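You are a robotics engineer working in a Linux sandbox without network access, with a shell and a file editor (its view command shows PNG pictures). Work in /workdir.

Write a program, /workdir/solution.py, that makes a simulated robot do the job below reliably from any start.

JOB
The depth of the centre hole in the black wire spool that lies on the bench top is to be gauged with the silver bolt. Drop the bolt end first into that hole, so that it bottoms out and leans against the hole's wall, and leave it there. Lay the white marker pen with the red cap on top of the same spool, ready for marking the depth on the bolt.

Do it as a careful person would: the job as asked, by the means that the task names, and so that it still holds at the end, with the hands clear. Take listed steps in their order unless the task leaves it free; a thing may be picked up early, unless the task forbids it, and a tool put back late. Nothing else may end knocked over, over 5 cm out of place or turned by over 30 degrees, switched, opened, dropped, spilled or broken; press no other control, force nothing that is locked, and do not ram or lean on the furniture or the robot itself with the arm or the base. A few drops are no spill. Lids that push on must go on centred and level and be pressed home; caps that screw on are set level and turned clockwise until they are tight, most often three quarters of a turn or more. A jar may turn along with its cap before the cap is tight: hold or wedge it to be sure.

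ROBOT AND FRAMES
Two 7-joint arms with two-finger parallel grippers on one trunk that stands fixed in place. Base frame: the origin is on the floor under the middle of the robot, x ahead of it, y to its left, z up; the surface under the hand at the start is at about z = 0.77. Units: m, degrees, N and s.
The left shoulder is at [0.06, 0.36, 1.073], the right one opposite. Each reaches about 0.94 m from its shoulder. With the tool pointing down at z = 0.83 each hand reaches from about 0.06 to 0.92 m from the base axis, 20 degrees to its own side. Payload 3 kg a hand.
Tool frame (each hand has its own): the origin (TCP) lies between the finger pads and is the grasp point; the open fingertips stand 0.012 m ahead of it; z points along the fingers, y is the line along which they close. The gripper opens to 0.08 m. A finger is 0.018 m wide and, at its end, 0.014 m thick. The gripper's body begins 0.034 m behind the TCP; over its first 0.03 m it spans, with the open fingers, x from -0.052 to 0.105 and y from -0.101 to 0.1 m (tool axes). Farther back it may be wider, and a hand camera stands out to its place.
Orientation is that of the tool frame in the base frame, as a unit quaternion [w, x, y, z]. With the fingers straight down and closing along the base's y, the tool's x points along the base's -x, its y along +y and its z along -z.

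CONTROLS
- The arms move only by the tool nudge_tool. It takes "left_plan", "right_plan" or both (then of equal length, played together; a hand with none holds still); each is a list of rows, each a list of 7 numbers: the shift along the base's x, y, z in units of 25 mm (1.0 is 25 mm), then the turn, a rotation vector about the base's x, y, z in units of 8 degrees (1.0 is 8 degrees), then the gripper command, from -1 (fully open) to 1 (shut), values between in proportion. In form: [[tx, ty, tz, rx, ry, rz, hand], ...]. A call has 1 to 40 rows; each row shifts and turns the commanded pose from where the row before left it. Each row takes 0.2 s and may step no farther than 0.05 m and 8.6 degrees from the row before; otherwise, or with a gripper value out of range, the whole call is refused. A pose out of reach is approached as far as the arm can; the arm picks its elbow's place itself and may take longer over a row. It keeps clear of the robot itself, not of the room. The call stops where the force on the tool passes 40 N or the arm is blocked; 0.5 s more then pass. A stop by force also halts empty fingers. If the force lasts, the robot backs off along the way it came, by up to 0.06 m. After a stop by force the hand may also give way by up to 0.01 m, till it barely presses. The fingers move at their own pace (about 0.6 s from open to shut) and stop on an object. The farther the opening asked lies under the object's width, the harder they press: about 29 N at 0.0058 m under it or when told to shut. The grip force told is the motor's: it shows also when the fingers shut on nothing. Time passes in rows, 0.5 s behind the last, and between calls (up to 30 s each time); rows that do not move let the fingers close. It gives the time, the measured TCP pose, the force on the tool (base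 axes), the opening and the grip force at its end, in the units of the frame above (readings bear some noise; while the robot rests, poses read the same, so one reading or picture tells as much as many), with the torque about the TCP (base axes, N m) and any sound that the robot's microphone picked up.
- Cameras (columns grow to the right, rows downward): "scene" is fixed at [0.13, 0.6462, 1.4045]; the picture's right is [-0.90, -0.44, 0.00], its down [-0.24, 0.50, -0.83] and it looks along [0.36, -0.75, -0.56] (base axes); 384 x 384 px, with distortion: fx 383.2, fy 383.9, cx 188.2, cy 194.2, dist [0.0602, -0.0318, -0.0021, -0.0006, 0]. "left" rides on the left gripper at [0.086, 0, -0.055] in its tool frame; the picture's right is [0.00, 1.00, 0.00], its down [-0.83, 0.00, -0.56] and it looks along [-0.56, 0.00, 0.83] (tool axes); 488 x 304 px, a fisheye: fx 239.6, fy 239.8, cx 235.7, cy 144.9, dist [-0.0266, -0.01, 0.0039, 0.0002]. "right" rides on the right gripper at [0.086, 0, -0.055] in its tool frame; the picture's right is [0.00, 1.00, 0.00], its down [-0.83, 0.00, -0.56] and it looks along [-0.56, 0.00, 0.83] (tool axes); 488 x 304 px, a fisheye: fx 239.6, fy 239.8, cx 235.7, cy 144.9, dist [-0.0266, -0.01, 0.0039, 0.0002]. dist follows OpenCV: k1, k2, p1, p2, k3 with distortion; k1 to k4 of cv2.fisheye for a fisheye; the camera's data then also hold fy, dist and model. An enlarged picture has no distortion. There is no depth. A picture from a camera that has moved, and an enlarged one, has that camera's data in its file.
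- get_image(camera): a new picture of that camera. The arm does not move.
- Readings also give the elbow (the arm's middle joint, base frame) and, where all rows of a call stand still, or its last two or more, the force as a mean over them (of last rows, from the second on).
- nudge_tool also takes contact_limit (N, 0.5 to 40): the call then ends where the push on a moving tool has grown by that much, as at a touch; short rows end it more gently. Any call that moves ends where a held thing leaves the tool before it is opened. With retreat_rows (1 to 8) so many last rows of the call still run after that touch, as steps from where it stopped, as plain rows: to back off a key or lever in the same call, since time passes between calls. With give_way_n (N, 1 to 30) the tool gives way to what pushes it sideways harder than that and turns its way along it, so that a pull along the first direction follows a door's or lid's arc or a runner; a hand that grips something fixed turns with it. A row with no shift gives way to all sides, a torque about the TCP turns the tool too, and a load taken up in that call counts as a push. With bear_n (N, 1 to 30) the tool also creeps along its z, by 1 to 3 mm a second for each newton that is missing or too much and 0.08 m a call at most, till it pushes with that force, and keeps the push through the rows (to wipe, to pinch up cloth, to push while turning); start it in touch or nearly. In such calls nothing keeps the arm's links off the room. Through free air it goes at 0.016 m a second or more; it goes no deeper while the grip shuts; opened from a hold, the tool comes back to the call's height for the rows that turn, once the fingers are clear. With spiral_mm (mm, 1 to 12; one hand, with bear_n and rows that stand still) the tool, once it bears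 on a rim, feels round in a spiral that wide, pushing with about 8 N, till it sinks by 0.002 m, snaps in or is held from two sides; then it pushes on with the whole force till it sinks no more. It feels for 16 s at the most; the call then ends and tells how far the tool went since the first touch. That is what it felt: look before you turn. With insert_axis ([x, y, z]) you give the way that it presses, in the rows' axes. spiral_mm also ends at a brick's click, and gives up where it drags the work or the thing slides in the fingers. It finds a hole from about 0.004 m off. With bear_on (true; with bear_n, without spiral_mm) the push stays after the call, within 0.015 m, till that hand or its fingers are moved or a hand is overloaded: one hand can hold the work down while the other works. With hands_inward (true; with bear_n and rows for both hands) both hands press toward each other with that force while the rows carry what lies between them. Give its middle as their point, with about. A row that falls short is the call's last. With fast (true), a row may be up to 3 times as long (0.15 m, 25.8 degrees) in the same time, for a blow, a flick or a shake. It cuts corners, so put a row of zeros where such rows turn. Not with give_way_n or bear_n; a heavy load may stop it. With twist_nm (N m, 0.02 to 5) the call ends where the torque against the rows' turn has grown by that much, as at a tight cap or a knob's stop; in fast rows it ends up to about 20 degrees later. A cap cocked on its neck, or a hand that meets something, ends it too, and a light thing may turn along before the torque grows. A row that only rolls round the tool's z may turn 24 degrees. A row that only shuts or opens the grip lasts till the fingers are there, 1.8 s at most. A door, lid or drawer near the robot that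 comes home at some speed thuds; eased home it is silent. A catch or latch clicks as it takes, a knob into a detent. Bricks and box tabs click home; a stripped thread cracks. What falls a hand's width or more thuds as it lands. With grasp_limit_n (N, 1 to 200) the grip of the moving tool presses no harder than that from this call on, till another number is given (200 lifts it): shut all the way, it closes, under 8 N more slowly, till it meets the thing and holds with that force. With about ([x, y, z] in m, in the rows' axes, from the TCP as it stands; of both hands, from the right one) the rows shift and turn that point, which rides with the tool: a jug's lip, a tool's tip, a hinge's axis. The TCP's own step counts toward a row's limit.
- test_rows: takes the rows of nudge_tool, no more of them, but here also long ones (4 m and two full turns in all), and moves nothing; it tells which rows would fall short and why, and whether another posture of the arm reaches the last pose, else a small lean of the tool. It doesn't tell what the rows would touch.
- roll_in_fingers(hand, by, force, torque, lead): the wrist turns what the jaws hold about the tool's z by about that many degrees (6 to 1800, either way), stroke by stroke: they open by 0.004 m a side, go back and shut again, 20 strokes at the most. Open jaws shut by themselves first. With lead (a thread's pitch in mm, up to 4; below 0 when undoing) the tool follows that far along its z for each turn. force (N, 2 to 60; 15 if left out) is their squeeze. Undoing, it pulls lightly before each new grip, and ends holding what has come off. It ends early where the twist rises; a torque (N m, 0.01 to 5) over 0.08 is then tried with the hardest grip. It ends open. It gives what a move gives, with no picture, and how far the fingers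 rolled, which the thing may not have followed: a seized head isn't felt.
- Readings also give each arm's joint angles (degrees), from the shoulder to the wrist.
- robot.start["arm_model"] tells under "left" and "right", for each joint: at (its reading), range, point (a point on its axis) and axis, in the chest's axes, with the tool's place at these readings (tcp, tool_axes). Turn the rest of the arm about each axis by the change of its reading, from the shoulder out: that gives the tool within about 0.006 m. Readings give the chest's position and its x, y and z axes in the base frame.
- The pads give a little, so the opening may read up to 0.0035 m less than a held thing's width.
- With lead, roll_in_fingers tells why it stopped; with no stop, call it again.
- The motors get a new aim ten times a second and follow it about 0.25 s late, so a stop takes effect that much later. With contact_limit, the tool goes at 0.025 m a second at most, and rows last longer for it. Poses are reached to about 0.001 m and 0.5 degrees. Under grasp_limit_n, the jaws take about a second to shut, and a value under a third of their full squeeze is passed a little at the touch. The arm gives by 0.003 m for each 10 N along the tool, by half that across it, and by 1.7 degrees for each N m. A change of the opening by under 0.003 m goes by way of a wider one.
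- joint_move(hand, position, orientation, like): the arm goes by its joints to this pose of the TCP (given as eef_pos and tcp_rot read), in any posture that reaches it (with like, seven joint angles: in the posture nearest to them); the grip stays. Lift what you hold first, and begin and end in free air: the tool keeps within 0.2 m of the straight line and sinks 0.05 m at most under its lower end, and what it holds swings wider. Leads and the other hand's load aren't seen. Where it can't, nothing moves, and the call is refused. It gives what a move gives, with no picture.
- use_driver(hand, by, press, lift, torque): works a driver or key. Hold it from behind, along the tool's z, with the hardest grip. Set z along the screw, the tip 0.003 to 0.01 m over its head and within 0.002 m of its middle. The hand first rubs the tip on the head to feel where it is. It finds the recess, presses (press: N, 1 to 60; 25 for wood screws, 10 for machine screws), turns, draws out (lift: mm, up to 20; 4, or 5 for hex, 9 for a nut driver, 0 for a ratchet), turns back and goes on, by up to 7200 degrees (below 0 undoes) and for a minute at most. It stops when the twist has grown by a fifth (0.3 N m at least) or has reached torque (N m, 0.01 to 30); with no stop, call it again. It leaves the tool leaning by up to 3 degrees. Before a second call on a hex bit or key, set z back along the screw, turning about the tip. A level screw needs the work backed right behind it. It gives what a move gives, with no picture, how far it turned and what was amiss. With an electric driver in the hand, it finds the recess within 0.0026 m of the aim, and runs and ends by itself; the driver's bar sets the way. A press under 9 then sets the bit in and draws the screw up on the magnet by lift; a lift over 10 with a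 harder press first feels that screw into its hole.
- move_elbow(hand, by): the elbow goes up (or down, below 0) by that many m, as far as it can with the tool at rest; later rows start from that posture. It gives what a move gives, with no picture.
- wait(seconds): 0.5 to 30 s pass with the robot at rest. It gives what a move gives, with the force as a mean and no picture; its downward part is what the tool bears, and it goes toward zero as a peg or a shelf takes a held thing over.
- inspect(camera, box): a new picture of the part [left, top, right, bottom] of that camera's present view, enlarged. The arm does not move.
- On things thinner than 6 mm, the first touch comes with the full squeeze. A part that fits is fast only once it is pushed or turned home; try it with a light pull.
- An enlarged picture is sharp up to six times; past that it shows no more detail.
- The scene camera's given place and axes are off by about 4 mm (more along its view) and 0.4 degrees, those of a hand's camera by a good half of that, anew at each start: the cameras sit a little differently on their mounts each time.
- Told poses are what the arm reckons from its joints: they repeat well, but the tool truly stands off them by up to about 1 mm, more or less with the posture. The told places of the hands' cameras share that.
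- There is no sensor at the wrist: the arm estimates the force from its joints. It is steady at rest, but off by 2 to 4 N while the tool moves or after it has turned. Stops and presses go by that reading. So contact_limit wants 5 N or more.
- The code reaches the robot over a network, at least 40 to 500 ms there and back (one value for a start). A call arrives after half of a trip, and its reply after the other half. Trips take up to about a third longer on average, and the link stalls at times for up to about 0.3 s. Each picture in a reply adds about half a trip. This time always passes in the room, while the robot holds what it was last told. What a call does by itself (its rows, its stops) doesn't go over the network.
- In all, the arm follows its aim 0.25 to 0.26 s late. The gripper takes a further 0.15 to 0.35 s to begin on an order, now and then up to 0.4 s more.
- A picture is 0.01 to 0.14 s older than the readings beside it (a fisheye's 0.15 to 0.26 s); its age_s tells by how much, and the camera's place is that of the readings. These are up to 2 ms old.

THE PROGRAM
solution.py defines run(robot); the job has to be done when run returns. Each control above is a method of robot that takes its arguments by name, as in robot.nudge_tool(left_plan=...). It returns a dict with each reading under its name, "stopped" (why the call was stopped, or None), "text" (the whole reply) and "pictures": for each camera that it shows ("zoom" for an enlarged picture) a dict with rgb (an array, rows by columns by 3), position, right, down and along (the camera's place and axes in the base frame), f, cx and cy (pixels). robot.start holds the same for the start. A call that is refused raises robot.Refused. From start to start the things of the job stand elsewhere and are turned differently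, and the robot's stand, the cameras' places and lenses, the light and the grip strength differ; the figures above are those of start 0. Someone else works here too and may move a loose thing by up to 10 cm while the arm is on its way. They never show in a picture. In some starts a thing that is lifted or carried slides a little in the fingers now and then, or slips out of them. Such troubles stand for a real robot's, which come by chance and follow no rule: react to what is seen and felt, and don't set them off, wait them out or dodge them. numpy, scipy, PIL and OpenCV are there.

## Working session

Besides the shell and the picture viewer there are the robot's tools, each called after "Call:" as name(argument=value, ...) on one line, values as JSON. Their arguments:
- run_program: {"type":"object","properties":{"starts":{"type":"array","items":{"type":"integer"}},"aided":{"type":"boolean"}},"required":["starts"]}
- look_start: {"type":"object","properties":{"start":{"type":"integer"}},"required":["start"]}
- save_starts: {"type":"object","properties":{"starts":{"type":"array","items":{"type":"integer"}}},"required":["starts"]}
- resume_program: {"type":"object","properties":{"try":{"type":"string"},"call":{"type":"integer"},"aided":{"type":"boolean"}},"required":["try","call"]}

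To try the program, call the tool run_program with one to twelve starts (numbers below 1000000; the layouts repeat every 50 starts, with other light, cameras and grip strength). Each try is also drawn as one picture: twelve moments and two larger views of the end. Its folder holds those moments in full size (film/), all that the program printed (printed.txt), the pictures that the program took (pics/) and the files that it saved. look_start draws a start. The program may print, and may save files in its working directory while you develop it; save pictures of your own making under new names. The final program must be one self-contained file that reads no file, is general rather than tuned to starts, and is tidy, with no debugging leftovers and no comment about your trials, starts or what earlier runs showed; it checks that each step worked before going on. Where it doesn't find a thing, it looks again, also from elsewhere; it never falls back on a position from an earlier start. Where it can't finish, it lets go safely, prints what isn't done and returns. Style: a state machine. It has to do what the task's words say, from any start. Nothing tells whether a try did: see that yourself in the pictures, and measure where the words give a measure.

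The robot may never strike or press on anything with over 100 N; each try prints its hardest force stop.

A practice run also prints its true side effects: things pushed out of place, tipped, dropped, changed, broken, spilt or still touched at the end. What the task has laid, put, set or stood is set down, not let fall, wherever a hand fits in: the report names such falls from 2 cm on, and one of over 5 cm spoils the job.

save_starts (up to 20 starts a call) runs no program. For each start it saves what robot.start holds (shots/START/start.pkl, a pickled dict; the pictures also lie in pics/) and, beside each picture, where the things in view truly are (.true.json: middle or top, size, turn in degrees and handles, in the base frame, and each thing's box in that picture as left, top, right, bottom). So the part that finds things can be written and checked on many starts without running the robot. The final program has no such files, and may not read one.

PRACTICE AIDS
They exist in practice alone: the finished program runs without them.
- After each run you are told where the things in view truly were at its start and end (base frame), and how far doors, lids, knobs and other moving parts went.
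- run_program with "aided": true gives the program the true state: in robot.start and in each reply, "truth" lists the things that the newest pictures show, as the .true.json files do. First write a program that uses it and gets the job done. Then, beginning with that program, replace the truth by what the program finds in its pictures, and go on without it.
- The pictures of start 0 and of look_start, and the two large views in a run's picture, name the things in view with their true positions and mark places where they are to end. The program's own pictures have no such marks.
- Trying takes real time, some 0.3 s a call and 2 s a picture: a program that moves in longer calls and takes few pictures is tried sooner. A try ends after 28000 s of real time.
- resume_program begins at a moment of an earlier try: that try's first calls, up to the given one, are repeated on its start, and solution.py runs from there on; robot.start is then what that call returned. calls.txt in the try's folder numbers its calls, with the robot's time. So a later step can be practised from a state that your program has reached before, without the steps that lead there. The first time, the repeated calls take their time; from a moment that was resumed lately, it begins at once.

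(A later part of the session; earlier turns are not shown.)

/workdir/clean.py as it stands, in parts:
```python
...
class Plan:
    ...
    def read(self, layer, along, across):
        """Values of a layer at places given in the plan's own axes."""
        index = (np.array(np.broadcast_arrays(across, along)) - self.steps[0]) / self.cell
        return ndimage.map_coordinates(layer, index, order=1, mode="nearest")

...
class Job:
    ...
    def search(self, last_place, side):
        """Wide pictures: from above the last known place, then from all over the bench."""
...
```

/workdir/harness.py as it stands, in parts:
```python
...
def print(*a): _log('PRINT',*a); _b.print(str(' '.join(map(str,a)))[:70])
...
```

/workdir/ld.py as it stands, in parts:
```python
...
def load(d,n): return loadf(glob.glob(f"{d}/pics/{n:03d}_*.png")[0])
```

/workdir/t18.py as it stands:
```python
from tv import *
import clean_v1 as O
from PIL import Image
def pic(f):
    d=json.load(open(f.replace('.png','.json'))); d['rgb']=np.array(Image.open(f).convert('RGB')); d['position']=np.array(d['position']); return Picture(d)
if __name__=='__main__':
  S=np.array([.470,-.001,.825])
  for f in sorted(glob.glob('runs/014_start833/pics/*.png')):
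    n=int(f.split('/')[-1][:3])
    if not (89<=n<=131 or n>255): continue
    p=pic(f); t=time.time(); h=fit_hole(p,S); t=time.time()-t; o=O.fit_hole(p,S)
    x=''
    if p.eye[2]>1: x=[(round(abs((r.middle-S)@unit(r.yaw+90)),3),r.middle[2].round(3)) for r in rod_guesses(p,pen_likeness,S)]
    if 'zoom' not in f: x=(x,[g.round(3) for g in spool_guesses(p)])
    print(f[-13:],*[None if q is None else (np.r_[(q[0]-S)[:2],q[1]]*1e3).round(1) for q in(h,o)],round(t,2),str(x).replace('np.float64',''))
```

View /workdir/runs/040_start22703/film.png

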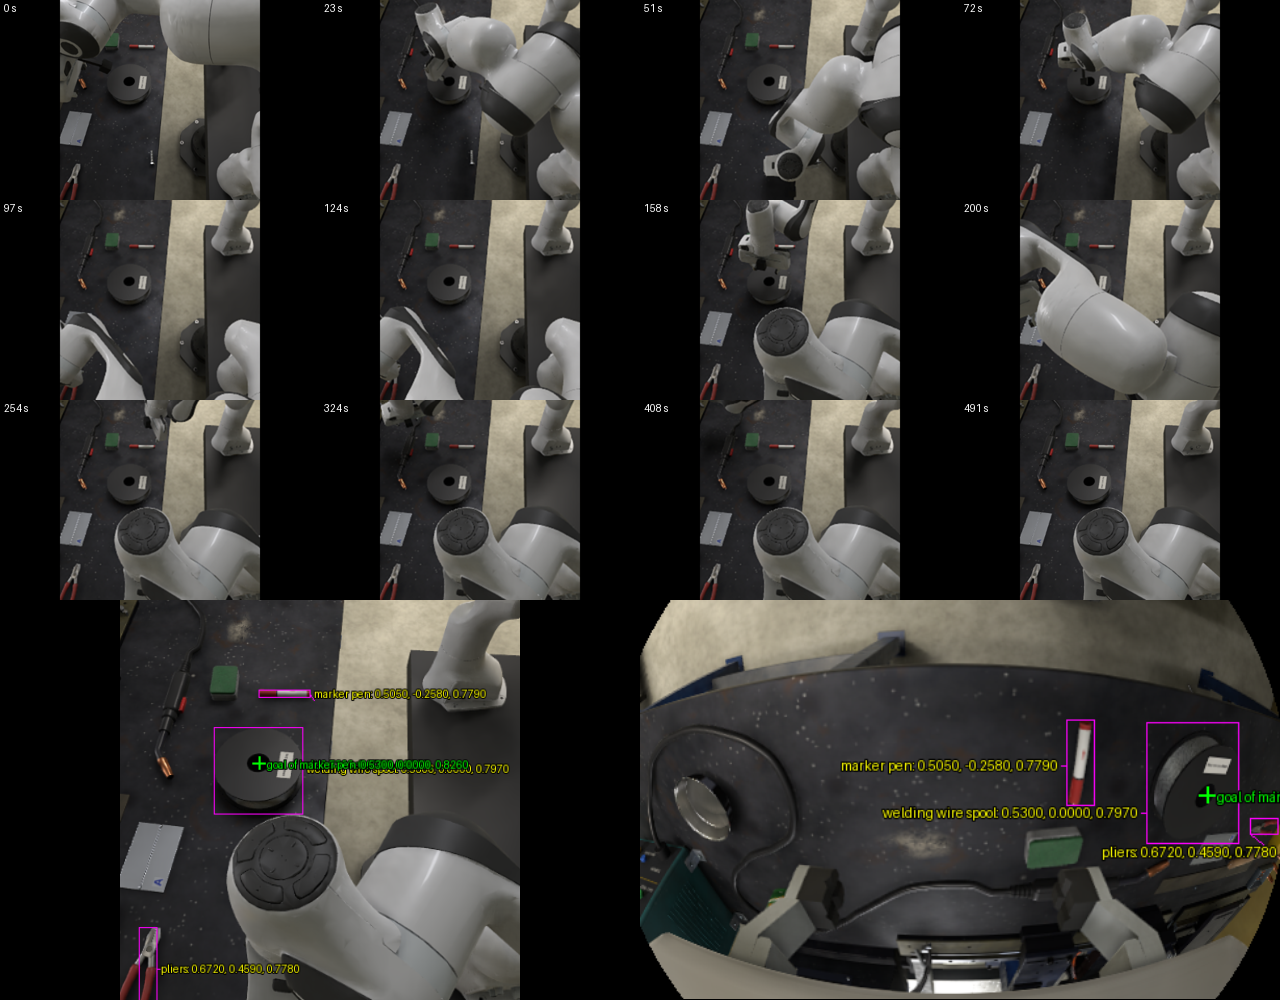

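```bash
cd /workdir; ls runs/040_start22703/film; cat nth.py; cat fin2.py; cat build.sh; cat part_vision.py
```

```text
00_0s.png
01_23s.png
02_51s.png
03_72s.png
04_97s.png
05_124s.png
06_158s.png
07_200s.png
08_254s.png
09_324s.png
10_408s.png
11_491s.png
import sys,glob
from PIL import Image, ImageDraw
items=sys.argv[1:]; W,H=340,230
im=Image.new("RGB",(4*W,(len(items)+3)//4*H))
for i,it in enumerate(items):
    d,n=it.split(':'); F=sorted(glob.glob(f'runs/*start{d}/pics/*.png'))[3:]
    p=Image.open(F[int(n)-1]).convert("RGB"); p.thumbnail((W,H)); ImageDraw.Draw(p).text((4,4),it,fill=(255,255,0)); im.paste(p,((i%4)*W,(i//4)*H))
im.save('o2.png')
from t18 import *
ims=[]
for d in sorted(glob.glob(f'runs/{sys.argv[1]}_*')):
    F=sorted(glob.glob(d+'/pics/*zoom.png')); P=[pic(f) for f in F[-12:]]
    sl=[p for p in P if p.eye[2]<.965][-3:]
    S=at_height(np.mean([p.eye for p in sl],0),.825); S=np.mean([fit_hole(p,S)[0] for p in sl],0)
    b=bolt_at_hole(sl,S)
    p=max(sl,key=lambda p:-(p.eye-S)@unit(b.yaw)) if b else sl[0]
    g=lambda p:(255*(p.data['rgb']/255)**.6).astype(np.uint8)
    ims+=[(g(p),d[14:]+(f' lean {90+b.slope:.0f}' if b else ' none')),(P[-2].data['rgb'],'')]
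sheet(ims,'o.png',10,150)
#!/bin/bash
# build.sh [extra files...]: clean program plus optional development parts
cd /workdir; cat part_vision.py part_motion.py > clean.py; cat clean.py "$@" > solution.py; python3 -m py_compile solution.py && wc -l solution.py
"""Gauge the spool's centre hole with the bolt, then lay the marker pen on the spool.

Lengths are in metres and angles in degrees. Places are in the base frame unless
a name or a comment says otherwise.
"""
import itertools
from collections import Counter
from dataclasses import dataclass, replace
from enum import Enum, auto
from typing import Callable

import cv2
import numpy as np
from scipy import ndimage, optimize
from scipy.spatial.transform import Rotation

# The things of the job.
BENCH_Z = 0.77
SPOOL_TOP_Z = BENCH_Z + 0.055
SPOOL_RADIUS = 0.1
HOLE_RADIUS = 0.026
BOLT_LENGTH = 0.057
THREAD_LENGTH = 0.05
THREAD_WIDTH = 0.01
THREAD_PITCH = 0.0015
HEAD_OFFSET = 0.025         # from the bolt's middle to the middle of its head
PEN_LENGTH = 0.135
CAP_OFFSET = 0.043          # from the pen's middle to the middle of its red cap
PLUG_OFFSET = -0.066        # and to the middle of the red plug at its other end
AXIS_HEIGHT = 0.009         # of the lying pen, and of the lying bolt at its head

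# The robot.
SIDE = {"left": 1, "right": -1}
SHOULDER = np.array([0.06, 0.36, 1.073])                                        # of the left arm
WRIST_BEHIND, WRIST_ASIDE = 0.207, 0.088                                        # from the TCP
CAMERA_PLACE = np.array([0.086, 0.0, -0.055])                                   # tool frame
CAMERA_AXES = np.array([[0, 1, 0], [-0.826, 0, -0.563], [-0.563, 0, 0.826]])    # right, down, along
SIGHT_ANGLE = 26            # between the fingers and the line of sight that is aimed at things
FULL_OPENING = 0.08
FINGER_TIP = 0.012
UP = np.array([0.0, 0.0, 1.0])
FINGERS_DOWN = np.diag([-1.0, 1.0, -1.0])

# The way of working. Places are those of the left arm; the right arm mirrors them.
WORK_AREA = np.array([0.84, 0.55])      # how far ahead and to each side; machines stand beyond it
PARKING_PLACE = np.array([0.38, 0.45, 1.1])
SEARCH_SPOTS = [(0.46, 0.22), (0.62, 0.12), (0.62, 0.4), (0.38, 0.05), (0.38, 0.42)]
TRAVEL_Z = SPOOL_TOP_Z + 0.05
HOVER = 0.03                # the last stretch to a thing is gone slowly, feeling for a touch
FINGER_GAP = 0.002          # between the fingertips and the surface under a thing that they take
DROP_LEAN = 20              # of the bolt from upright when it is let go
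DROP_OFFSET = 0.0085        # of its head from the hole's middle then
LEAST_LEAN = 9              # under this the bolt can stand by itself on its end
STEEP_LEAN = 25             # over this its head sinks into the shade of the hole
MOST_LEAN = 60              # over this it lies across the hole
PEN_RING = 0.043            # from the hole's middle to where the pen is laid
BOLT_RING = 0.06            # and to where the bolt is laid to be gripped anew
MOST_VISITS = 20            # to any one state


# ---------------------------------------------------------------- geometry

def unit(yaw):
    return np.array([np.cos(np.radians(yaw)), np.sin(np.radians(yaw)), 0.0])


def normalised(vectors):
    return vectors / np.linalg.norm(vectors, axis=-1, keepdims=True)


def bearing(vector):
    return np.degrees(np.arctan2(vector[1], vector[0]))


def wrap(angle):
    return (angle + 180) % 360 - 180


def apart(a, b):
    """Horizontal distance between points."""
    return np.linalg.norm(np.asarray(a)[..., :2] - np.asarray(b)[..., :2], axis=-1)


def margin(points):
    """How far points are from the far edge and the sides of the work area."""
    return np.min(WORK_AREA - abs(points[..., :2]), axis=-1)


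def at_height(point, z):
    return np.array([point[0], point[1], z])


def frame(angles):
    """Tool axes for (yaw, pitch, roll). Zero is fingers down; a positive pitch raises the camera."""
    yaw, pitch, roll = angles
    return Rotation.from_euler("ZXY", [yaw, roll, pitch], degrees=True).as_matrix() @ FINGERS_DOWN


def block(xs, ys, zs, spacing=0.006):
    """Points that fill the ranges xs and ys at each of the depths zs."""
    spans = [np.linspace(a, b, int((b - a) / spacing) + 2) for a, b in (xs, ys)]
    return np.stack(np.meshgrid(*spans, zs), -1).reshape(-1, 3)


def square(half, spacing):
    return block((-half, half), (-half, half), (0,), spacing)


def pairs(first, second):
    """Every row of first with every row of second."""
    return np.repeat(first, len(second), 0), np.tile(second, (len(first), 1))


def finger_blocks(opening):
    """Pads and shanks of both fingers, in the tool frame."""
    y = opening / 2
    pad = block((-0.009, 0.009), (y, y + 0.0145), (FINGER_TIP, -0.007))
    shank = np.vstack([block((-0.009, 0.009), (y + 0.008, y + 0.016), (-0.007,)),
                       block((-0.011, 0.011), (y + 0.011, y + 0.026), (-0.022, -0.034))])
    return [pad, shank, pad * [1, -1, 1], shank * [1, -1, 1]]


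def hand_points(opening):
    """Outline of fingers, body, rear housing and camera, in the tool frame."""
    body = block((-0.021, 0.021), (-0.103, 0.103), np.linspace(-0.034, -0.08, 10))
    housing = block((-0.052, -0.02), (-0.017, 0.017), np.linspace(-0.044, -0.08, 10))
    camera = [block((x, x), (-0.016, 0.016), (z,))
              for x, z in ((0.073, -0.06), (0.091, -0.047), (0.108, -0.068))]
    return np.vstack([*finger_blocks(opening), body, housing, *camera])


class Pose:
    """Place and (yaw, pitch, roll) of a tool."""

    def __init__(self, place, angles):
        self.place, self.angles = np.array(place, float), np.array(angles, float)
        self.axes = frame(angles)

    def shifted(self, shift):
        return Pose(self.place + shift, self.angles)

    def raised(self, height):
        return self.shifted(height * UP)

    def above(self, z):
        return self.raised(max(z - self.place[2], 0))

    def hand(self, opening):
        return hand_points(opening) @ self.axes.T + self.place


def view_pose(point, distance, yaw, slant=0):
    """The pose whose camera sees a point from that distance, slant degrees off the vertical."""
    pose = Pose(point, (yaw, SIGHT_ANGLE - slant, 0))
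    sight = np.array([-np.sin(np.radians(SIGHT_ANGLE)), 0, np.cos(np.radians(SIGHT_ANGLE))])
    return pose.shifted(-pose.axes @ (CAMERA_PLACE + distance * sight))


@dataclass
class Rod:
    """A bolt or a pen. Its yaw points to the bolt's threaded end, or to the pen's cap."""
    middle: np.ndarray
    yaw: float
    slope: float = 0.0

    @property
    def upright(self):
        return self.slope == -90

    def point(self, along):
        slope = np.radians(self.slope)
        return self.middle + along * (np.cos(slope) * unit(self.yaw) + np.sin(slope) * UP)


# ---------------------------------------------------------------- vision

LEVEL_AXES = np.array([unit(yaw) for yaw in range(0, 180, 10)])


class Picture:
    """A hand camera's picture. mount_error (tool frame) corrects the camera's told place."""

    def __init__(self, data, mount_error=(0, 0, 0), opening=FULL_OPENING):
        self.data = data
        self.axes = np.array([data["right"], data["down"], data["along"]])
        self.tool_axes = self.axes.T @ CAMERA_AXES
        self.tcp = data["position"] - self.tool_axes @ CAMERA_PLACE
        self.eye = data["position"] + self.tool_axes @ mount_error
        self.opening = opening

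    def project(self, points):
        x, y, z = np.moveaxis((points - self.eye) @ self.axes.T, -1, 0)
        if self.data.get("model") == "fisheye":
            r = np.hypot(x, y) + 1e-9
            t = np.minimum(np.arctan2(r, z), 1.5)
            scale = t * np.polyval([*self.data["dist"][::-1], 1], t * t) / r
        else:
            scale = 1 / np.maximum(z, 1e-3)
        f = self.data["f"]
        return np.stack([self.data["cx"] + f * x * scale,
                         self.data["cy"] + self.data.get("fy", f) * y * scale], -1)

    def sample(self, points):
        """Colours at a grid of points, and which of them the camera sees past its own hand."""
        rgb = self.data["rgb"].astype(np.float32)
        pixels = self.project(points).astype(np.float32)
        clear = np.ones(rgb.shape[:2], np.uint8)
        for part in finger_blocks(self.opening):
            outline = self.project(part @ self.tool_axes.T + self.tcp).astype(np.int32)
            cv2.fillConvexPoly(clear, cv2.convexHull(outline), 0)
        right, down, along = np.moveaxis((points - self.eye) @ self.axes.T, -1, 0)
        seen = cv2.remap(clear, pixels, None, cv2.INTER_NEAREST) > 0
        seen &= (down < 0.62 * along) & (np.hypot(right, down) < 1.7 * along)
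        return cv2.remap(rgb, pixels, None, cv2.INTER_LINEAR, borderMode=cv2.BORDER_REPLICATE), seen


class Plan:
    """A picture redrawn to scale on the level plane through centre. Columns run along yaw."""

    def __init__(self, picture, centre, half, cell, yaw=0.0):
        self.centre, self.cell, self.yaw = centre, cell, yaw
        self.steps = np.arange(-round(half / cell), round(half / cell) + 1) * cell
        self.along, self.across = np.meshgrid(self.steps, self.steps)
        self.points = self.place(self.along[..., None], self.across[..., None])
        self.rgb, self.seen = picture.sample(self.points)

    def place(self, along, across):
        return self.centre + along * unit(self.yaw) + across * unit(self.yaw + 90)

    def blur(self, layer, size):
        return cv2.GaussianBlur(layer.astype(np.float32), (0, 0), size / self.cell)

    def light(self):
        """Log brightness, so that contrasts don't depend on the exposure."""
        return np.log(self.rgb.mean(-1) + 10)

    def whiteness(self):
        return np.log(self.rgb.min(-1) + 10)

    def redness(self):
        red, green, blue = np.moveaxis(self.rgb, -1, 0)
        return (red - np.maximum(green, blue) - np.maximum(green - blue, 0)) / (red + 20)

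    def read(self, layer, along, across):
        """Values of a layer at places given in the plan's own axes."""
        index = (np.array(np.broadcast_arrays(across, along)) - self.steps[0]) / self.cell
        return ndimage.map_coordinates(layer, index, order=1, mode="nearest")

    def shifted(self, layer, yaw, along, across=0.0):
        """For each cell, the layer's value at that offset from it."""
        dx, dy, _ = np.round((along * unit(yaw) + across * unit(yaw + 90)) / self.cell).astype(int)
        return np.roll(layer, (-dy, -dx), (0, 1))

    def peaks(self, score, least, count):
        """Cells of the best local maxima within the work area."""
        score = np.where(self.seen & (margin(self.points) > 0), score, -np.inf)
        cells = []
        while len(cells) < count and score.max() > least:
            cells.append(np.unravel_index(score.argmax(), score.shape))
            score[apart(self.points, self.points[cells[-1]]) < 0.04] = -np.inf
        return cells


def spool_guesses(picture):
    """Places that look like a dark round hole at the height of the spool's top."""
    plan = Plan(picture, at_height(picture.eye, SPOOL_TOP_Z), 0.5, 0.002)
    dy, dx = np.gradient(plan.blur(plan.light(), 0.002))
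    strength = np.hypot(dx, dy) + 0.03
    score = np.mean([plan.shifted((dx * unit(yaw)[0] + dy * unit(yaw)[1]) / strength, yaw, HOLE_RADIUS)
                     for yaw in range(0, 360, 10)], 0)
    return [plan.points[cell] for cell in plan.peaks(score, 0.6, 3)]


def fit_hole(picture, guess):
    """Middle and apparent radius of the spool's hole near a guess, or None."""
    plan = Plan(picture, guess, 0.045, 0.0004)
    light = plan.blur(plan.light(), 0.0005)
    radii = np.arange(0.016, 0.036, 0.0001)
    spokes = np.array([unit(yaw)[:2] for yaw in range(0, 360, 4)])
    along, across = spokes.T[..., None] * radii
    rise = np.gradient(plan.read(np.exp(light), along, across), axis=1)
    rise *= plan.read(ndimage.minimum_filter(plan.seen, 7).astype(float), along, across) > 0.5
    edge_radii = radii[rise.argmax(1)]
    inside, outside = (plan.read(light, *(spokes.T * (edge_radii + step))) for step in (-0.003, 0.003))
    edge = (spokes * edge_radii[:, None])[outside - inside > 0.25]
    enough = 0.38 * len(spokes)         # the pen and the bolt's head may hide the rest
    if len(edge) < enough:
        return None

    def misfit(circle):
        return apart(edge, circle) - circle[2]

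    def support(circle):
        return np.sum(abs(misfit(circle)) < 0.001)

    circle = max(block((-0.01, 0.01), (-0.01, 0.01), (HOLE_RADIUS,), 0.001), key=support)
    circle = optimize.least_squares(misfit, circle, loss="cauchy", f_scale=0.0003, x_scale=0.001).x
    if support(circle) < enough or abs(circle[2] - HOLE_RADIUS) > 0.003:
        return None
    return plan.place(*circle[:2]), circle[2]


def bolt_likeness(plan):
    """Returns a function of yaw that scores each cell as the middle of a short, thin, bright bar."""
    light = plan.blur(plan.light(), 0.002)
    grey = plan.blur(plan.whiteness(), 0.002)

    def score(yaw):
        bar = np.sort([plan.shifted(grey, yaw, s) for s in np.linspace(-0.019, 0.019, 5)], 0)
        ring = [(s, t) for s in (-0.015, 0, 0.015) for t in (-0.011, 0.011)] + [(-0.04, 0), (0.04, 0)]
        around = np.sort([plan.shifted(light, yaw, s, t) for s, t in ring], 0)
        return bar[:2].mean(0) - around[-2:].mean(0)

    return score


def top_likeness(plan):
    """Returns a function of yaw that scores each cell as the bright top of a bolt that stands on end."""
    light = plan.blur(plan.light(), 0.002)
    grey = plan.blur(plan.whiteness(), 0.003)

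    def score(yaw):     # the rest of the bolt may show in the ring's gap
        return grey - np.max([plan.shifted(light, yaw + turn, 0.016) for turn in range(-135, 136, 45)], 0)

    return score


def pen_likeness(plan):
    """Returns a function of yaw that scores each cell as the middle of a white bar with a red cap."""
    red = plan.blur(plan.redness(), 0.002)
    white = plan.blur(plan.whiteness(), 0.002)

    def score(yaw):
        cap = np.min([plan.shifted(red, yaw, s) for s in (0.03, 0.042, 0.054)], 0)
        barrel = np.min([plan.shifted(white, yaw, s) for s in (-0.048, -0.036, 0.0, 0.008)], 0)
        beside = np.median([plan.shifted(white, yaw, s, t)
                            for s in (-0.045, 0.0, 0.04) for t in (-0.02, 0.02)], 0)
        return np.minimum(cap, 0.6 * (barrel - beside))

    return score


def rod_guesses(picture, likeness, spool, height=AXIS_HEIGHT):
    """Likely rods on the bench and on the spool's top, the clearest and nearest first."""
    found = []
    on_bench = Plan(picture, at_height(picture.eye, BENCH_Z + height), 0.44, 0.002)
    on_spool = Plan(picture, spool + height * UP, 0.18, 0.002)
    share = (picture.eye[2] - on_spool.centre[2]) / (picture.eye[2] - on_bench.centre[2])
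    on_bench.seen &= apart(picture.eye + share * (on_bench.points - picture.eye), spool) > SPOOL_RADIUS
    on_spool.seen &= apart(on_spool.points, spool) < SPOOL_RADIUS
    yaws = np.arange(0, 360, 10)
    for plan in (on_bench, on_spool):
        scores = np.array(list(map(likeness(plan), yaws)))
        best, turn = scores.max(0), yaws[scores.argmax(0)]
        rank = best * (best > 0.17) / (1 + (apart(plan.points, picture.eye) / 0.25) ** 2)
        found += [(rank[cell], Rod(plan.points[cell], turn[cell])) for cell in plan.peaks(rank, 0, 3)]
    return [rod for _, rod in sorted(found, key=lambda pair: -pair[0])[:3]]


def thread_match(picture, middles, axes):
    """For each line in space, how well the picture along it keeps step with sixteen turns of thread."""
    grey = picture.data["rgb"].mean(-1).astype(np.float32)
    ripple = np.sign(cv2.GaussianBlur(grey, (0, 0), 0.8) - cv2.GaussianBlur(grey, (0, 0), 2.2))
    turns = np.arange(-8, 8, 0.25)
    pixels = picture.project(middles[:, None] + THREAD_PITCH * turns[:, None] * axes[:, None])
    across = normalised(np.cross(axes, middles - picture.eye))
    aside = picture.project(middles + 0.0006 * across) - picture.project(middles)
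    lanes = [(pixels + lane * aside[:, None]).astype(np.float32) for lane in range(-2, 3)]
    profiles = np.mean([cv2.remap(ripple, lane, None, cv2.INTER_LINEAR) for lane in lanes], 0)
    waves = np.exp(2j * np.pi * np.outer(turns, np.linspace(0.94, 1.06, 5)))
    return abs(profiles @ waves).max(1) / len(turns)


def thread_guesses(picture, centre):
    """The likely bolt, if any, where thread shows on the level around centre in an enlarged picture."""
    middles, axes = pairs(centre + square(0.06, 0.004), LEVEL_AXES)
    match = thread_match(picture, middles, axes)
    threaded = match > 0.3
    return [Rod(middles[threaded].mean(0), bearing(axes[match.argmax()]))] if threaded.any() else []


def fit_thread(picture, guess):
    """The strip near a guess that ripples most at the thread's pitch."""
    plan = Plan(picture, guess.middle, 0.05, 0.0002, guess.yaw)
    ripple = plan.blur(plan.light(), 0.0002) - plan.blur(plan.light(), 0.0006)
    ripple = np.tanh(ripple / (5 * np.median(abs(ripple)) + 1e-6)) * plan.seen
    phase = 2 * np.pi * plan.along / THREAD_PITCH
    parts = [ndimage.gaussian_filter(ripple * wave(phase), (1, 8)) for wave in (np.cos, np.sin)]
    thread = np.minimum(np.hypot(*parts), 0.35)

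    cell, strips = 0.0004, []
    along, across = np.meshgrid(*[np.arange(-0.05, 0.05, cell)] * 2)
    size = round(THREAD_LENGTH / cell), round(THREAD_WIDTH / cell)
    for turn in range(-20, 21):
        cos, sin, _ = unit(turn)
        turned = np.array([along * cos - across * sin, along * sin + across * cos])
        cover = cv2.blur(plan.read(thread, *turned), size, borderType=cv2.BORDER_CONSTANT)
        strips.append((cover.max(), Rod(plan.place(*turned.reshape(2, -1)[:, cover.argmax()]), guess.yaw + turn)))
    return max(strips, key=lambda pair: pair[0])[1]


def head_edges(picture, bolt):
    """How strongly the lengthwise edges of a hexagon head show on both sides of the bolt's axis."""
    plan = Plan(picture, bolt.point(-HEAD_OFFSET), 0.011, 0.0002, bolt.yaw)
    band = plan.blur(plan.light(), 0.0003)[:, abs(plan.steps) < 0.002]
    steps = abs(np.median(np.diff(band, axis=0), axis=1))
    return steps.reshape(2, -1).sum(1).min()


def fit_bolt(picture, guess):
    """The lying bolt near a guess in an enlarged picture, or None."""
    thread = fit_thread(picture, guess)
    lanes = thread.middle + np.outer(np.linspace(-0.004, 0.004, 9), unit(thread.yaw + 90))
    if thread_match(picture, lanes, unit(thread.yaw)[None]).max() < 0.22:
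        return None
    shift = (BOLT_LENGTH - THREAD_LENGTH) / 2
    bolts = [Rod(thread.point(-shift), thread.yaw), Rod(thread.point(shift), thread.yaw + 180)]
    edges = [head_edges(picture, bolt) for bolt in bolts]
    return bolts[np.argmax(edges)] if max(edges) > 1.5 * min(edges) + 0.08 else None


def fit_upright(pictures, guess):
    """The bolt that stands on end near a guess in slanted pictures from two sides, or None."""
    middles, axes = pairs(guess.middle + square(0.01, 0.001), UP[None])
    match = np.min([thread_match(picture, middles - 0.008 * UP, axes) for picture in pictures], 0)
    if match.max() < 0.22:
        return None
    return replace(guess, middle=middles[match > 0.7 * match.max()].mean(0))


def bolt_lies_at(picture, bolt):
    """Whether the bright shank still shows where it was found."""
    plan = Plan(picture, bolt.middle, 0.04, 0.0005, bolt.yaw)
    light = plan.blur(plan.light(), 0.001)
    along = np.linspace(0.0, 0.022, 8)[:, None]
    shank = plan.read(light, along, np.linspace(-0.003, 0.003, 5)).max(1)
    beside = plan.read(light, along, np.array([-0.009, 0.009])).max(1)
    return np.median(shank - beside) > 0.15


def pen_lies_at(picture, pen):
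    """Whether the red cap and the white barrel still show where they were found."""
    def redness(along):
        return np.median(Plan(picture, pen.point(along), 0.004, 0.001).redness())

    return min(map(redness, (0.04, 0.055))) > 0.15 + max(map(redness, (-0.04, 0.0)))


def pen_marks(picture, guess):
    """Where the pen's red cap and red plug appear on the level plane of a guess, or None."""
    plan = Plan(picture, guess.middle, 0.11, 0.0005, guess.yaw)
    red = plan.blur(plan.redness(), 0.0005) * plan.seen
    level = np.percentile(red[(abs(plan.along - CAP_OFFSET) < 0.02) & (abs(plan.across) < 0.015)], 85)
    mask = ndimage.binary_opening(red > max(0.5 * level, 0.2), np.ones((3, 3)))
    labels, count = ndimage.label(ndimage.binary_closing(mask, np.ones((17, 3))))    # bridges highlights
    blobs = [plan.points[labels == label] for label in range(1, count + 1)]
    marks = []
    for offset, areas in ((CAP_OFFSET, (450e-6, 2200e-6)), (PLUG_OFFSET, (40e-6, 600e-6))):
        middles = [blob.mean(0) for blob in blobs if areas[0] < len(blob) * plan.cell ** 2 < areas[1]]
        misses = [apart(middle, guess.point(offset)) for middle in middles]
        if not misses or min(misses) > 0.04:
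            return None
        marks.append(middles[np.argmin(misses)])
    return marks


def fit_pen(pictures, guess):
    """The pen near a guess from two pictures taken side by side, or None. It may be propped up."""
    marks = [pen_marks(picture, guess) for picture in pictures]
    if any(found is None for found in marks):
        return None
    first, second = (picture.eye for picture in pictures)
    ends = []
    for a, b in zip(*marks):
        depth = np.linalg.lstsq(np.column_stack([a - first, second - b]), second - first, rcond=None)[0][0]
        ends.append(first + depth * (a - first) - AXIS_HEIGHT / 2 * UP)     # the axis is under what shows
    if abs(np.linalg.norm(ends[0] - ends[1]) - (CAP_OFFSET - PLUG_OFFSET)) > 0.012:
        return None
    for z in (BENCH_Z + AXIS_HEIGHT, SPOOL_TOP_Z + AXIS_HEIGHT):
        if all(abs(end[2] - z) < 0.012 for end in ends):
            ends = [at_height(end, z) for end in ends]
    cap, plug = ends
    axis = normalised(cap - plug)
    middle = (cap + plug - axis * (CAP_OFFSET + PLUG_OFFSET)) / 2
    return Rod(middle, bearing(axis), np.degrees(np.arcsin(axis[2])))


def bolt_at_hole(pictures, hole):
    """The bolt that slanted pictures from several sides show in the hole or across it, or None."""
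    room = HOLE_RADIUS - 0.0045
    spots = hole + square(room, 0.0033)
    spots = spots[apart(spots, hole) < room + 0.0005]
    feet, tops = pairs(spots - 0.052 * UP, spots - 0.02 * UP)
    down = normalised(feet - tops)
    fits = apart(feet - THREAD_LENGTH * down, hole) < room
    standing = (feet - BOLT_LENGTH / 2 * down)[fits], down[fits]
    middles, axes = np.concatenate([standing, pairs(spots + AXIS_HEIGHT * UP, LEVEL_AXES)], axis=1)
    match = np.linalg.norm([thread_match(picture, middles, axes) for picture in pictures], axis=0)
    best = match.argmax()
    if match[best] > 0.3:
        return Rod(middles[best], bearing(axes[best]), np.degrees(np.arcsin(axes[best, 2])))
    return None


def shine_in_hole(picture, hole):
    """Offset and width of the widest patch in the hole that outshines the spool, seen from straight above."""
    plan = Plan(picture, hole, 0.03, 0.0004)
    light, radius = plan.blur(plan.light(), 0.0005), apart(plan.points, hole)
    inside = radius < HOLE_RADIUS - 0.001
    level = np.median(light[radius > HOLE_RADIUS + 0.002]) - 0.1
    if np.mean(light[inside] > level) < 0.015:
        return np.zeros(3), 0.0
    depth = ndimage.distance_transform_edt(inside & (light > max(level, light[inside].max() - 0.7)))
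    return plan.points[depth > 0.9 * depth.max()].mean(0) - hole, 2 * depth.max() * plan.cell
```

```bash
cd /workdir; python3 - <<'E'
from PIL import Image, ImageDraw
d='runs/040_start22703/pics/'
fs=['021_left.png','024_zoom.png','030_left.png','040_left.png','057_left.png']
im=Image.new('RGB',(3*500,2*330))
for i,f in enumerate(fs):
    p=Image.open(d+f).convert('RGB'); p.thumbnail((496,326)); ImageDraw.Draw(p).text((4,4),f,fill=(255,255,0)); im.paste(p,((i%3)*500,(i//3)*330))
p=Image.open('runs/040_start22703/film/02_51s.png').convert('RGB'); p.thumbnail((496,326)); im.paste(p,(1000,330))
im.save('o2.png')
E
cat harness.py | head -80; ls
```

```text
# ---- development harness
import pickle as _pk, builtins as _b, traceback as _tb
_LOG=open('log.txt','w')
def _log(*a): _b.print(*a,file=_LOG,flush=True)
def print(*a): _log('PRINT',*a); _b.print(str(' '.join(map(str,a)))[:70])
_bah=bolt_at_hole
def bolt_at_hole(*a):
    global thread_match
    M=[]; old=thread_match
    def thread_match(*x): M.append(old(*x)); return M[-1]
    r=_bah(*a); thread_match=old
    _log('LEAN',f"{round(90+r.slope) if r else ''}@{np.linalg.norm(M,axis=0).max():.2f}")
    return r
class _Rec:
    def __init__(s,r):
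        s.r=r; s.Refused=r.Refused; s.start=r.start; s.st=r.start; s.T={}; s.n=0; s.state='start'; s.truth(r.start); s.job=None
    def truth(s,r):
        t=r.get('truth') or []
        for x in (t['things'] if isinstance(t,dict) else t): s.T[x['name']]=x
    def tr(s): return ' '.join(f"{n[:4]}{s.T[n]['centre']}y{s.T[n].get('yaw')}t{s.T[n].get('tilt')}" for n in('bolt','marker pen','welding wire spool') if n in s.T)
    def nudge_tool(s,**k):
        r=s.r.nudge_tool(**k); s.st=r; s.truth(r); h='left' if 'left_plan' in k else 'right'
        _log('  mv',r['clock'],h[0],len(k[h+'_plan']),'feel' if 'contact_limit' in k else '',r[h+'_eef_pos'],'w',r[h+'_gripper_width'],'F',r[h+'_contact_force'],[round(v) for v in r[h+'_joint angles']],(r['stopped'] or '')[:90],'|',s.tr())
        return r
    def test_rows(s,**k):
        r=s.r.test_rows(**k)
        if 'every row is in reach' not in r['text']: _log('  test',r['text'][:200])
        return r
    def keep(s,r):
        s.truth(r); s.n+=1; j=s.job
        d=dict(r,st={k:v for k,v in s.st.items() if k!='pictures'},mount=j.arm.mount_error,spool=j.spool,allT=dict(s.T))
        _pk.dump(d,open(f'{s.n:03d}_{s.state}.pkl','wb')); _log('  pic',s.n,list(r['pictures'])[0]); return r
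    def get_image(s,**k): return s.keep(s.r.get_image(**k))
    def inspect(s,**k): return s.keep(s.r.inspect(**k))
def run(robot):
    rec=_Rec(robot); job=Job(rec); rec.job=job; old=job.attempt
    def attempt(step):
        rec.state=step.__name__; _log('STATE',step.__name__); nxt=old(step); n=step.__name__; T=rec.T; x=''
        if n in('find_bolt','find_pen') and job.thing.rod is not None:
            t=T.get('bolt' if n=='find_bolt' else 'marker pen'); r=job.thing.rod; x=f"rod {r.middle.round(4)} {r.yaw:.1f} {r.slope:.1f}"
            if t: e=(r.middle-t['centre'])*1e3; x+=f" ERR along {e@unit(t['yaw']):.1f} across {e@unit(t['yaw']+90):.1f} z {e[2]:.1f} yaw {wrap(r.yaw-t['yaw']):.1f}"
            d=r.middle-job.spool
            if apart(d,[0,0])<.16 and r.middle[2]<.8: _log('=> [h%.1f,s%.0f] x'%(abs(d@unit(r.yaw+90))*1e3,d@unit(r.yaw)*1e3))
        if n=='check_hole':
            x=f"spool {job.spool.round(4)} mount {(job.arm.mount_error*1e3).round(1)} head {None if job.bolt_top is None else round(apart(job.bolt_top,job.spool)*1e3,1)}"
            if 'bolt' in T and 'welding wire spool' in T: x+=f" ERR {((job.spool-T['welding wire spool']['centre'])[:2]*1e3).round(1)} rc {apart(T['bolt']['centre'],T['welding wire spool']['centre'])*1e3:.1f} z {T['bolt']['centre'][2]}"
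        if n.startswith('pick'): x=str(job.grip)
        _log('=>',n,getattr(nxt,'name',None),x); return nxt
    job.attempt=attempt
    if '_prelude' in globals(): _prelude(job,rec)
    try: job.run()
    except Exception: _log(_tb.format_exc()); raise
__pycache__
a.png
aided.py
b.png
base.py
bolts.pkl
build.sh
clean.py
clean_v1.py
clean_v2.py
clean_v3.py
clean_v4.py
clean_v5.py
fin.py
fin2.py
harness.py
holes.pk
holes.py
ld.py
lg.py
m1.png
m2.png
mont.py
nth.py
o.png
o2.png
o23.png
o24.png
o3.png
part_motion.py
part_motion_v3.py
part_motion_v4.py
part_motion_v5.py
part_vision.py
part_vision_v3.py
part_vision_v4.py
part_vision_v5.py
pics
pk.py
runs
shots
show.sh
solution.py
start0
subs.py
summ.py
survey.py
t1.py
t10.py
t11.py
t12.py
t13.py
t14.py
t15.py
t16.py
t17.py
t18.py
t19.py
t2.py
t20.py
t21.py
t22.py
t23.pk
t23.py
t24.pk
t24.py
t25.py
t3.py
t4.py
t5.py
t6.py
t7.py
t8.py
t9.py
tv.py
x_both.py
x_cover.py
x_head.py
x_place.py
x_resume.py
x_side.py
x_stand.py
x_upright.py
```

View /workdir/o2.png

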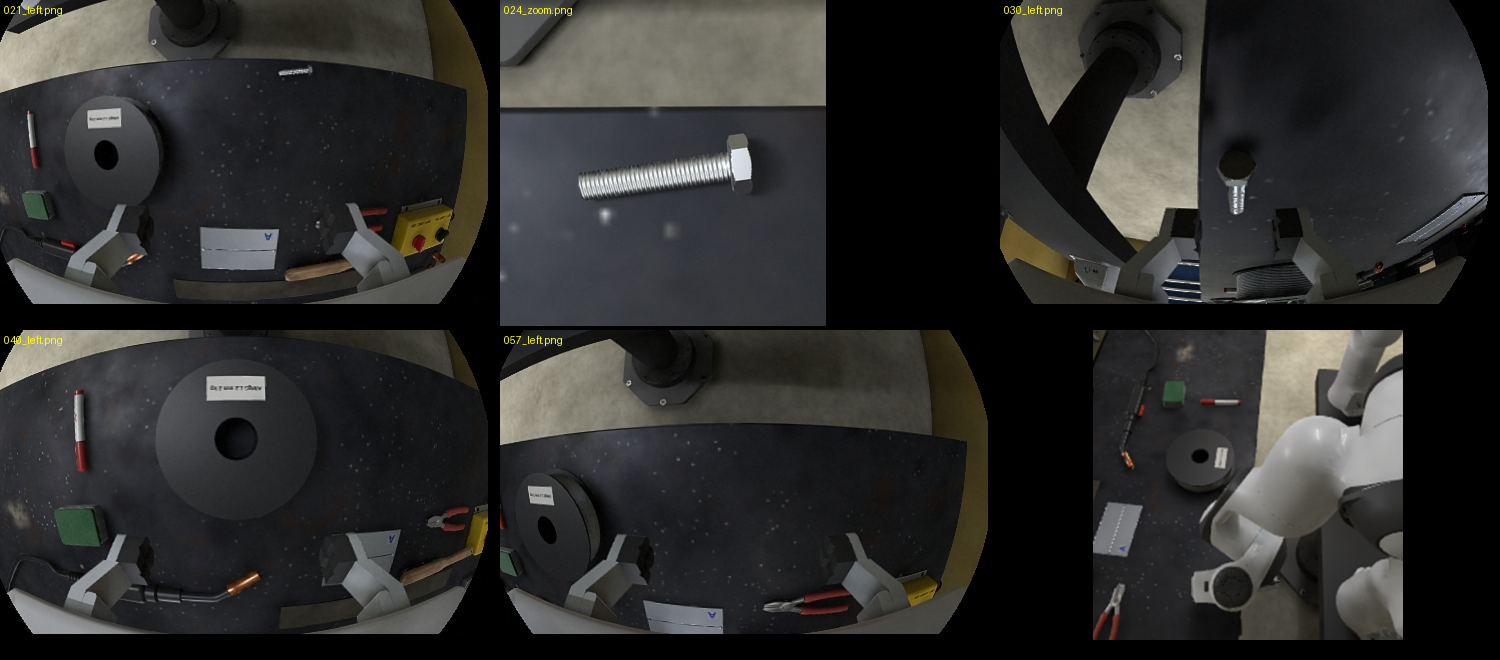

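```bash
cd /workdir; ls shots | wc -l; ls shots/0/pics 2>/dev/null || ls shots/$(ls shots|head -1)/pics; python3 - <<'E'
import glob,json,numpy as np
L={}
for d in glob.glob('shots/*'):
    n=int(d.split('/')[1]); T={}
    for f in glob.glob(d+'/pics/*.true.json'):
        j=json.load(open(f)); j=j['things'] if isinstance(j,dict) else j
        for t in j: T[t['name']]=t
    L.setdefault(n%50,{}).update(T)
print(len(L)); 
names=set().union(*[set(v) for v in L.values()]); print(names)
for n in sorted(L):
    T=L[n]; g=lambda k:T[k]['centre'][:2] if k in T else None
    print(n,g('welding wire spool'),g('bolt'),g('marker pen'))
for k in names:
    t=[v[k] for v in L.values() if k in v][0]; print(k,{a:b for a,b in t.items() if a not in('name','box')})
E
```

```text
50
000_left.json
000_left.png
000_left.true.json
000_right.json
000_right.png
000_right.true.json
000_scene.json
000_scene.png
000_scene.true.json
50
{'pliers', 'torch trigger', 'wire brush', 'arc switch', 'rusty steel flat bar', 'marker pen', 'abrasive sponge', 'gas nozzle', 'bolt', 'aluminium test plate', 'front push clamp lever', 'welding wire spool', 'front push clamp link', 'welding torch'}
0 [0.48, 0.05] [0.548, 0.254] [0.42, -0.208]
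1 [0.48, 0.05] [0.51, 0.447] [0.409, -0.105]
2 [0.53, 0.05] [0.495, 0.348] [0.529, -0.137]
3 [0.53, 0.0] [0.393, 0.323] [0.505, -0.258]
4 [0.503, 0.106] [0.605, 0.355] [0.503, -0.185]
5 [0.52, -0.123] [0.529, 0.151] [0.474, -0.332]
6 [0.404, -0.011] [0.585, 0.097] [0.393, -0.207]
7 [0.41, 0.032] [0.58, 0.248] [0.428, -0.269]
8 [0.53, 0.0] [0.477, 0.295] [0.509, -0.19]
9 [0.45, 0.045] [0.589, 0.243] [0.521, -0.206]
10 [0.504, 0.034] [0.472, 0.368] [0.472, -0.232]
11 [0.417, -0.001] [0.453, 0.286] [0.416, -0.258]
12 [0.53, 0.05] [0.443, 0.234] [0.401, -0.174]
13 [0.458, 0.09] [0.453, 0.265] [0.493, -0.112]
14 [0.48, -0.05] [0.523, 0.202] [0.435, -0.34]
15 [0.58, 0.05] [0.625, 0.233] [0.587, -0.19]
16 [0.509, -0.128] [0.508, 0.115] [0.521, -0.33]
17 [0.489, 0.169] [0.47, 0.413] [0.425, -0.082]
18 [0.48, -0.05] [0.549, 0.157] [0.363, -0.303]
19 [0.48, 0.05] [0.486, 0.299] [0.416, -0.252]
20 [0.404, -0.015] [0.576, 0.261] [0.426, -0.326]
21 [0.487, 0.153] [0.738, 0.062] [0.415, -0.301]
22 [0.58, -0.05] [0.519, 0.286] [0.553, -0.235]
23 [0.58, 0.0] [0.518, 0.352] [0.593, -0.241]
24 [0.458, 0.103] [0.461, 0.27] [0.416, -0.21]
25 [0.445, -0.066] [0.627, 0.245] [0.398, -0.28]
26 [0.462, -0.044] [0.58, 0.159] [0.441, -0.268]
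27 [0.48, 0.0] [0.507, 0.215] [0.369, -0.232]
28 [0.53, -0.05] [0.467, 0.081] [0.492, -0.307]
29 [0.58, 0.05] [0.739, 0.158] [0.553, -0.175]
30 [0.53, -0.05] [0.508, 0.369] [0.449, -0.299]
31 [0.53, 0.0] [0.695, 0.087] [0.444, -0.222]
32 [0.462, 0.109] [0.513, 0.352] [0.524, -0.239]
33 [0.47, -0.001] [0.427, 0.328] [0.472, -0.242]
34 [0.45, 0.007] [0.391, 0.283] [0.487, -0.225]
35 [0.53, -0.05] [0.64, 0.261] [0.481, -0.263]
36 [0.58, 0.0] [0.659, 0.22] [0.546, -0.244]
37 [0.409, 0.024] [0.536, 0.257] [0.368, -0.198]
38 [0.507, -0.02] [0.628, 0.254] [0.525, -0.242]
39 [0.409, 0.006] [0.414, 0.281] [0.476, -0.193]
40 [0.467, 0.05] [0.499, 0.234] [0.494, -0.182]
41 [0.53, 0.0] [0.486, 0.229] [0.474, -0.295]
42 [0.53, 0.0] [0.596, 0.372] [0.501, -0.252]
43 [0.53, 0.0] [0.554, 0.124] [0.419, -0.186]
44 [0.53, -0.05] [0.569, 0.117] [0.49, -0.355]
45 [0.522, 0.015] [0.494, 0.179] [0.493, -0.228]
46 [0.457, 0.146] [0.561, 0.313] [0.467, -0.144]
47 [0.405, 0.017] [0.439, 0.268] [0.408, -0.164]
48 [0.53, 0.0] [0.403, 0.172] [0.425, -0.292]
49 [0.416, -0.05] [0.372, 0.386] [0.375, -0.245]
pliers {'centre': [0.672, 0.46, 0.778], 'size': [0.173, 0.04, 0.016], 'yaw': -94.0, 'tilt': 1, 'foot_top_z': [0.768, 0.787], 'handles': [[0.683, 0.499, 0.777]]}
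torch trigger {'centre': [0.757, -0.183, 0.788], 'handles': [[0.752, -0.183, 0.788]], 'moves': 'slides', 'axis': [1.0, 0.0, 0.0], 'now': -0.0, 'shut_open': [0.0, 0.005]}
wire brush {'centre': [0.775, 0.45, 0.79], 'size': [0.266, 0.03, 0.04], 'yaw': -86.0, 'tilt': 0, 'foot_top_z': [0.77, 0.81], 'handles': [[0.77, 0.526, 0.803]]}
arc switch {'centre': [0.738, 0.635, 0.832], 'handles': [[0.738, 0.635, 0.839]], 'moves': 'turns', 'axis': [0.0, 0.0, -1.0], 'pivot': [0.738, 0.635, 0.82], 'now': 0.0, 'shut_open': [0.0, 60.0]}
rusty steel flat bar {'centre': [0.85, 0.315, 0.772], 'size': [0.47, 0.059, 0.004], 'yaw': -90.0, 'tilt': 0, 'foot_top_z': [0.77, 0.774]}
marker pen {'centre': [0.505, -0.258, 0.779], 'size': [0.135, 0.02, 0.018], 'yaw': 4.0, 'tilt': 0, 'foot_top_z': [0.77, 0.788]}
abrasive sponge {'centre': [0.665, -0.27, 0.786], 'corners': [[0.699, -0.312, 0.773], [0.691, -0.223, 0.773], [0.631, -0.228, 0.787], [0.639, -0.317, 0.799]], 'top_z': 0.802}
gas nozzle {'centre': [0.75, 0.012, 0.788], 'size': [0.022, 0.022, 0.054], 'yaw': -145.0, 'tilt': 90, 'foot_top_z': [0.777, 0.799]}
bolt {'centre': [0.393, 0.323, 0.779], 'size': [0.058, 0.02, 0.017], 'yaw': -83.0, 'tilt': 0, 'foot_top_z': [0.77, 0.787]}
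aluminium test plate {'centre': [0.73, 0.225, 0.773], 'size': [0.15, 0.1, 0.006], 'yaw': -92.0, 'tilt': 0, 'foot_top_z': [0.77, 0.776]}
front push clamp lever {'centre': [0.927, 0.143, 0.969], 'handles': [[0.976, 0.143, 1.007]], 'moves': 'turns', 'axis': [0.0, -1.0, 0.0], 'pivot': [0.876, 0.143, 0.938], 'now': -0.0, 'shut_open': [0.0, 72.0]}
welding wire spool {'centre': [0.53, 0.0, 0.797], 'size': [0.2, 0.2, 0.055], 'yaw': -90.0, 'tilt': 0, 'foot_top_z': [0.77, 0.825]}
front push clamp link {'centre': [0.989, 0.093, 0.938], 'moves': 'turns', 'axis': [0.0, 1.0, 0.0], 'pivot': [1.019, 0.093, 0.938], 'now': -0.0, 'shut_open': [0.0, 36.0]}
welding torch {'centre': [0.761, -0.151, 0.788], 'size': [0.192, 0.036, 0.329], 'yaw': -145.0, 'tilt': 90, 'foot_top_z': [0.77, 0.806]}
```

```bash
cd /workdir; python3 - <<'E'
import glob,re,numpy as np
n=0
for f in sorted(glob.glob('runs/*/log.txt')):
    L=open(f).read().splitlines()
    for i,l in enumerate(L):
        if l.startswith('PRINT') and 'slipped' in l:
            mv=[x for x in L[:i] if x.startswith('  mv')]
            after=[x for x in L[i:] if x.startswith('=> find_bolt') or x.startswith('=> find_pen')]
            P=lambda x:np.array(eval(re.search(r'\[[^\]]*\]',x).group(0)))
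            try:
                p=P(mv[-1]); r=re.search(r'rod \[([^\]]*)\]',after[0]) if after else None
                e=np.array(r.group(1).split(),float) if r else None
                print(f.split('/')[1],l[6:16],'hand',p.round(3),'found',None if e is None else e.round(3),'moved',None if e is None else (e-p)[:2].round(3))
            except Exception as ex: print(f,ex)
E
```

```text
009_start21 drop_bolt: hand [0.476 0.201 0.915] found [0.514 0.194 0.834] moved [ 0.039 -0.007]
009_start21 drop_bolt: hand [0.532 0.207 0.908] found [0.517 0.2   0.834] moved [-0.015 -0.007]
009_start29 free_bolt: hand [0.646 0.118 0.875] found [0.741 0.157 0.779] moved [0.095 0.039]
009_start29 free_bolt: hand [0.616 0.105 0.875] found [0.716 0.135 0.779] moved [0.1  0.03]
009_start29 free_bolt: hand [0.674 0.121 0.876] found [0.715 0.124 0.779] moved [0.042 0.002]
009_start31 drop_bolt: hand [0.699 0.107 0.909] found [0.68  0.102 0.779] moved [-0.018 -0.005]
009_start31 drop_bolt: hand [0.66  0.111 0.908] found [0.666 0.104 0.779] moved [ 0.006 -0.007]
009_start31 free_bolt: hand [0.647 0.088 0.875] found [0.62  0.087 0.779] moved [-0.028 -0.001]
009_start49 lay_pen: t hand [ 0.41  -0.167  0.874] found [ 0.374 -0.245  0.779] moved [-0.036 -0.078]
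010_start11 drop_bolt: hand [0.398 0.208 0.884] found [0.393 0.279 0.779] moved [-0.005  0.071]
010_start11 drop_bolt: hand [0.407 0.151 0.914] found [0.403 0.248 0.779] moved [-0.004  0.098]
010_start11 drop_bolt: hand [0.409 0.123 0.92 ] found [0.404 0.192 0.779] moved [-0.005  0.069]
011_start9 drop_bolt: hand [0.541 0.199 0.884] found [0.614 0.29  0.779] moved [0.073 0.091]
012_start18 drop_bolt: hand [0.46  0.14  0.887] found [0.444 0.176 0.779] moved [-0.016  0.036]
015_start40 free_bolt: hand [0.49  0.2   0.876] found [0.498 0.234 0.779] moved [0.007 0.034]
015_start40 drop_bolt: hand [0.496 0.025 0.905] found [0.464 0.032 0.834] moved [-0.031  0.008]
015_start41 drop_bolt: hand [0.496 0.171 0.884] found [0.496 0.227 0.779] moved [0.001 0.056]
015_start41 drop_bolt: hand [0.509 0.162 0.886] found [0.478 0.214 0.779] moved [-0.032  0.051]
015_start41 drop_bolt: hand [0.497 0.133 0.893] found [0.464 0.165 0.779] moved [-0.034  0.032]
019_start10 free_bolt: hand [0.514 0.114 0.874] found [0.492 0.167 0.779] moved [-0.021  0.053]
019_start10 drop_bolt: hand [0.504 0.092 0.885] found [0.509 0.094 0.834] moved [0.005 0.002]
019_start22 free_bolt: hand [0.594 0.045 0.875] found [0.582 0.059 0.779] moved [-0.012  0.014]
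019_start22 drop_bolt: hand [ 0.607 -0.081  0.903] found [ 0.553 -0.235  0.779] moved [-0.054 -0.154]
019_start6017 drop_bolt: hand [0.475 0.341 0.891] found [0.521 0.391 0.779] moved [0.046 0.05 ]
019_start6017 drop_bolt: hand [0.522 0.384 0.881] found [0.514 0.437 0.779] moved [-0.009  0.053]
019_start6017 drop_bolt: hand [0.507 0.424 0.88 ] found [0.511 0.472 0.779] moved [0.004 0.048]
028_start9 drop_bolt: hand [0.423 0.244 0.881] found [0.422 0.26  0.779] moved [-0.001  0.016]
029_start7 drop_bolt: hand [0.413 0.081 0.918] found [0.406 0.079 0.834] moved [-0.006 -0.001]
029_start9 drop_bolt: hand [0.449 0.093 0.919] found [0.452 0.111 0.834] moved [0.003 0.019]
029_start9 drop_bolt: hand [0.457 0.128 0.88 ] found [0.456 0.111 0.834] moved [-0.002 -0.016]
030_start14228 drop_bolt: hand [ 0.553 -0.046  0.893] found None moved None
033_start20 pull_bolt: hand [ 0.406 -0.015  0.859] found [0.406 0.045 0.854] moved [0.   0.06]
033_start20 drop_bolt: hand [0.389 0.008 0.89 ] found [0.403 0.046 0.834] moved [0.013 0.038]
033_start7 pull_bolt: hand [0.409 0.032 0.856] found [0.41  0.092 0.854] moved [0.002 0.06 ]
```

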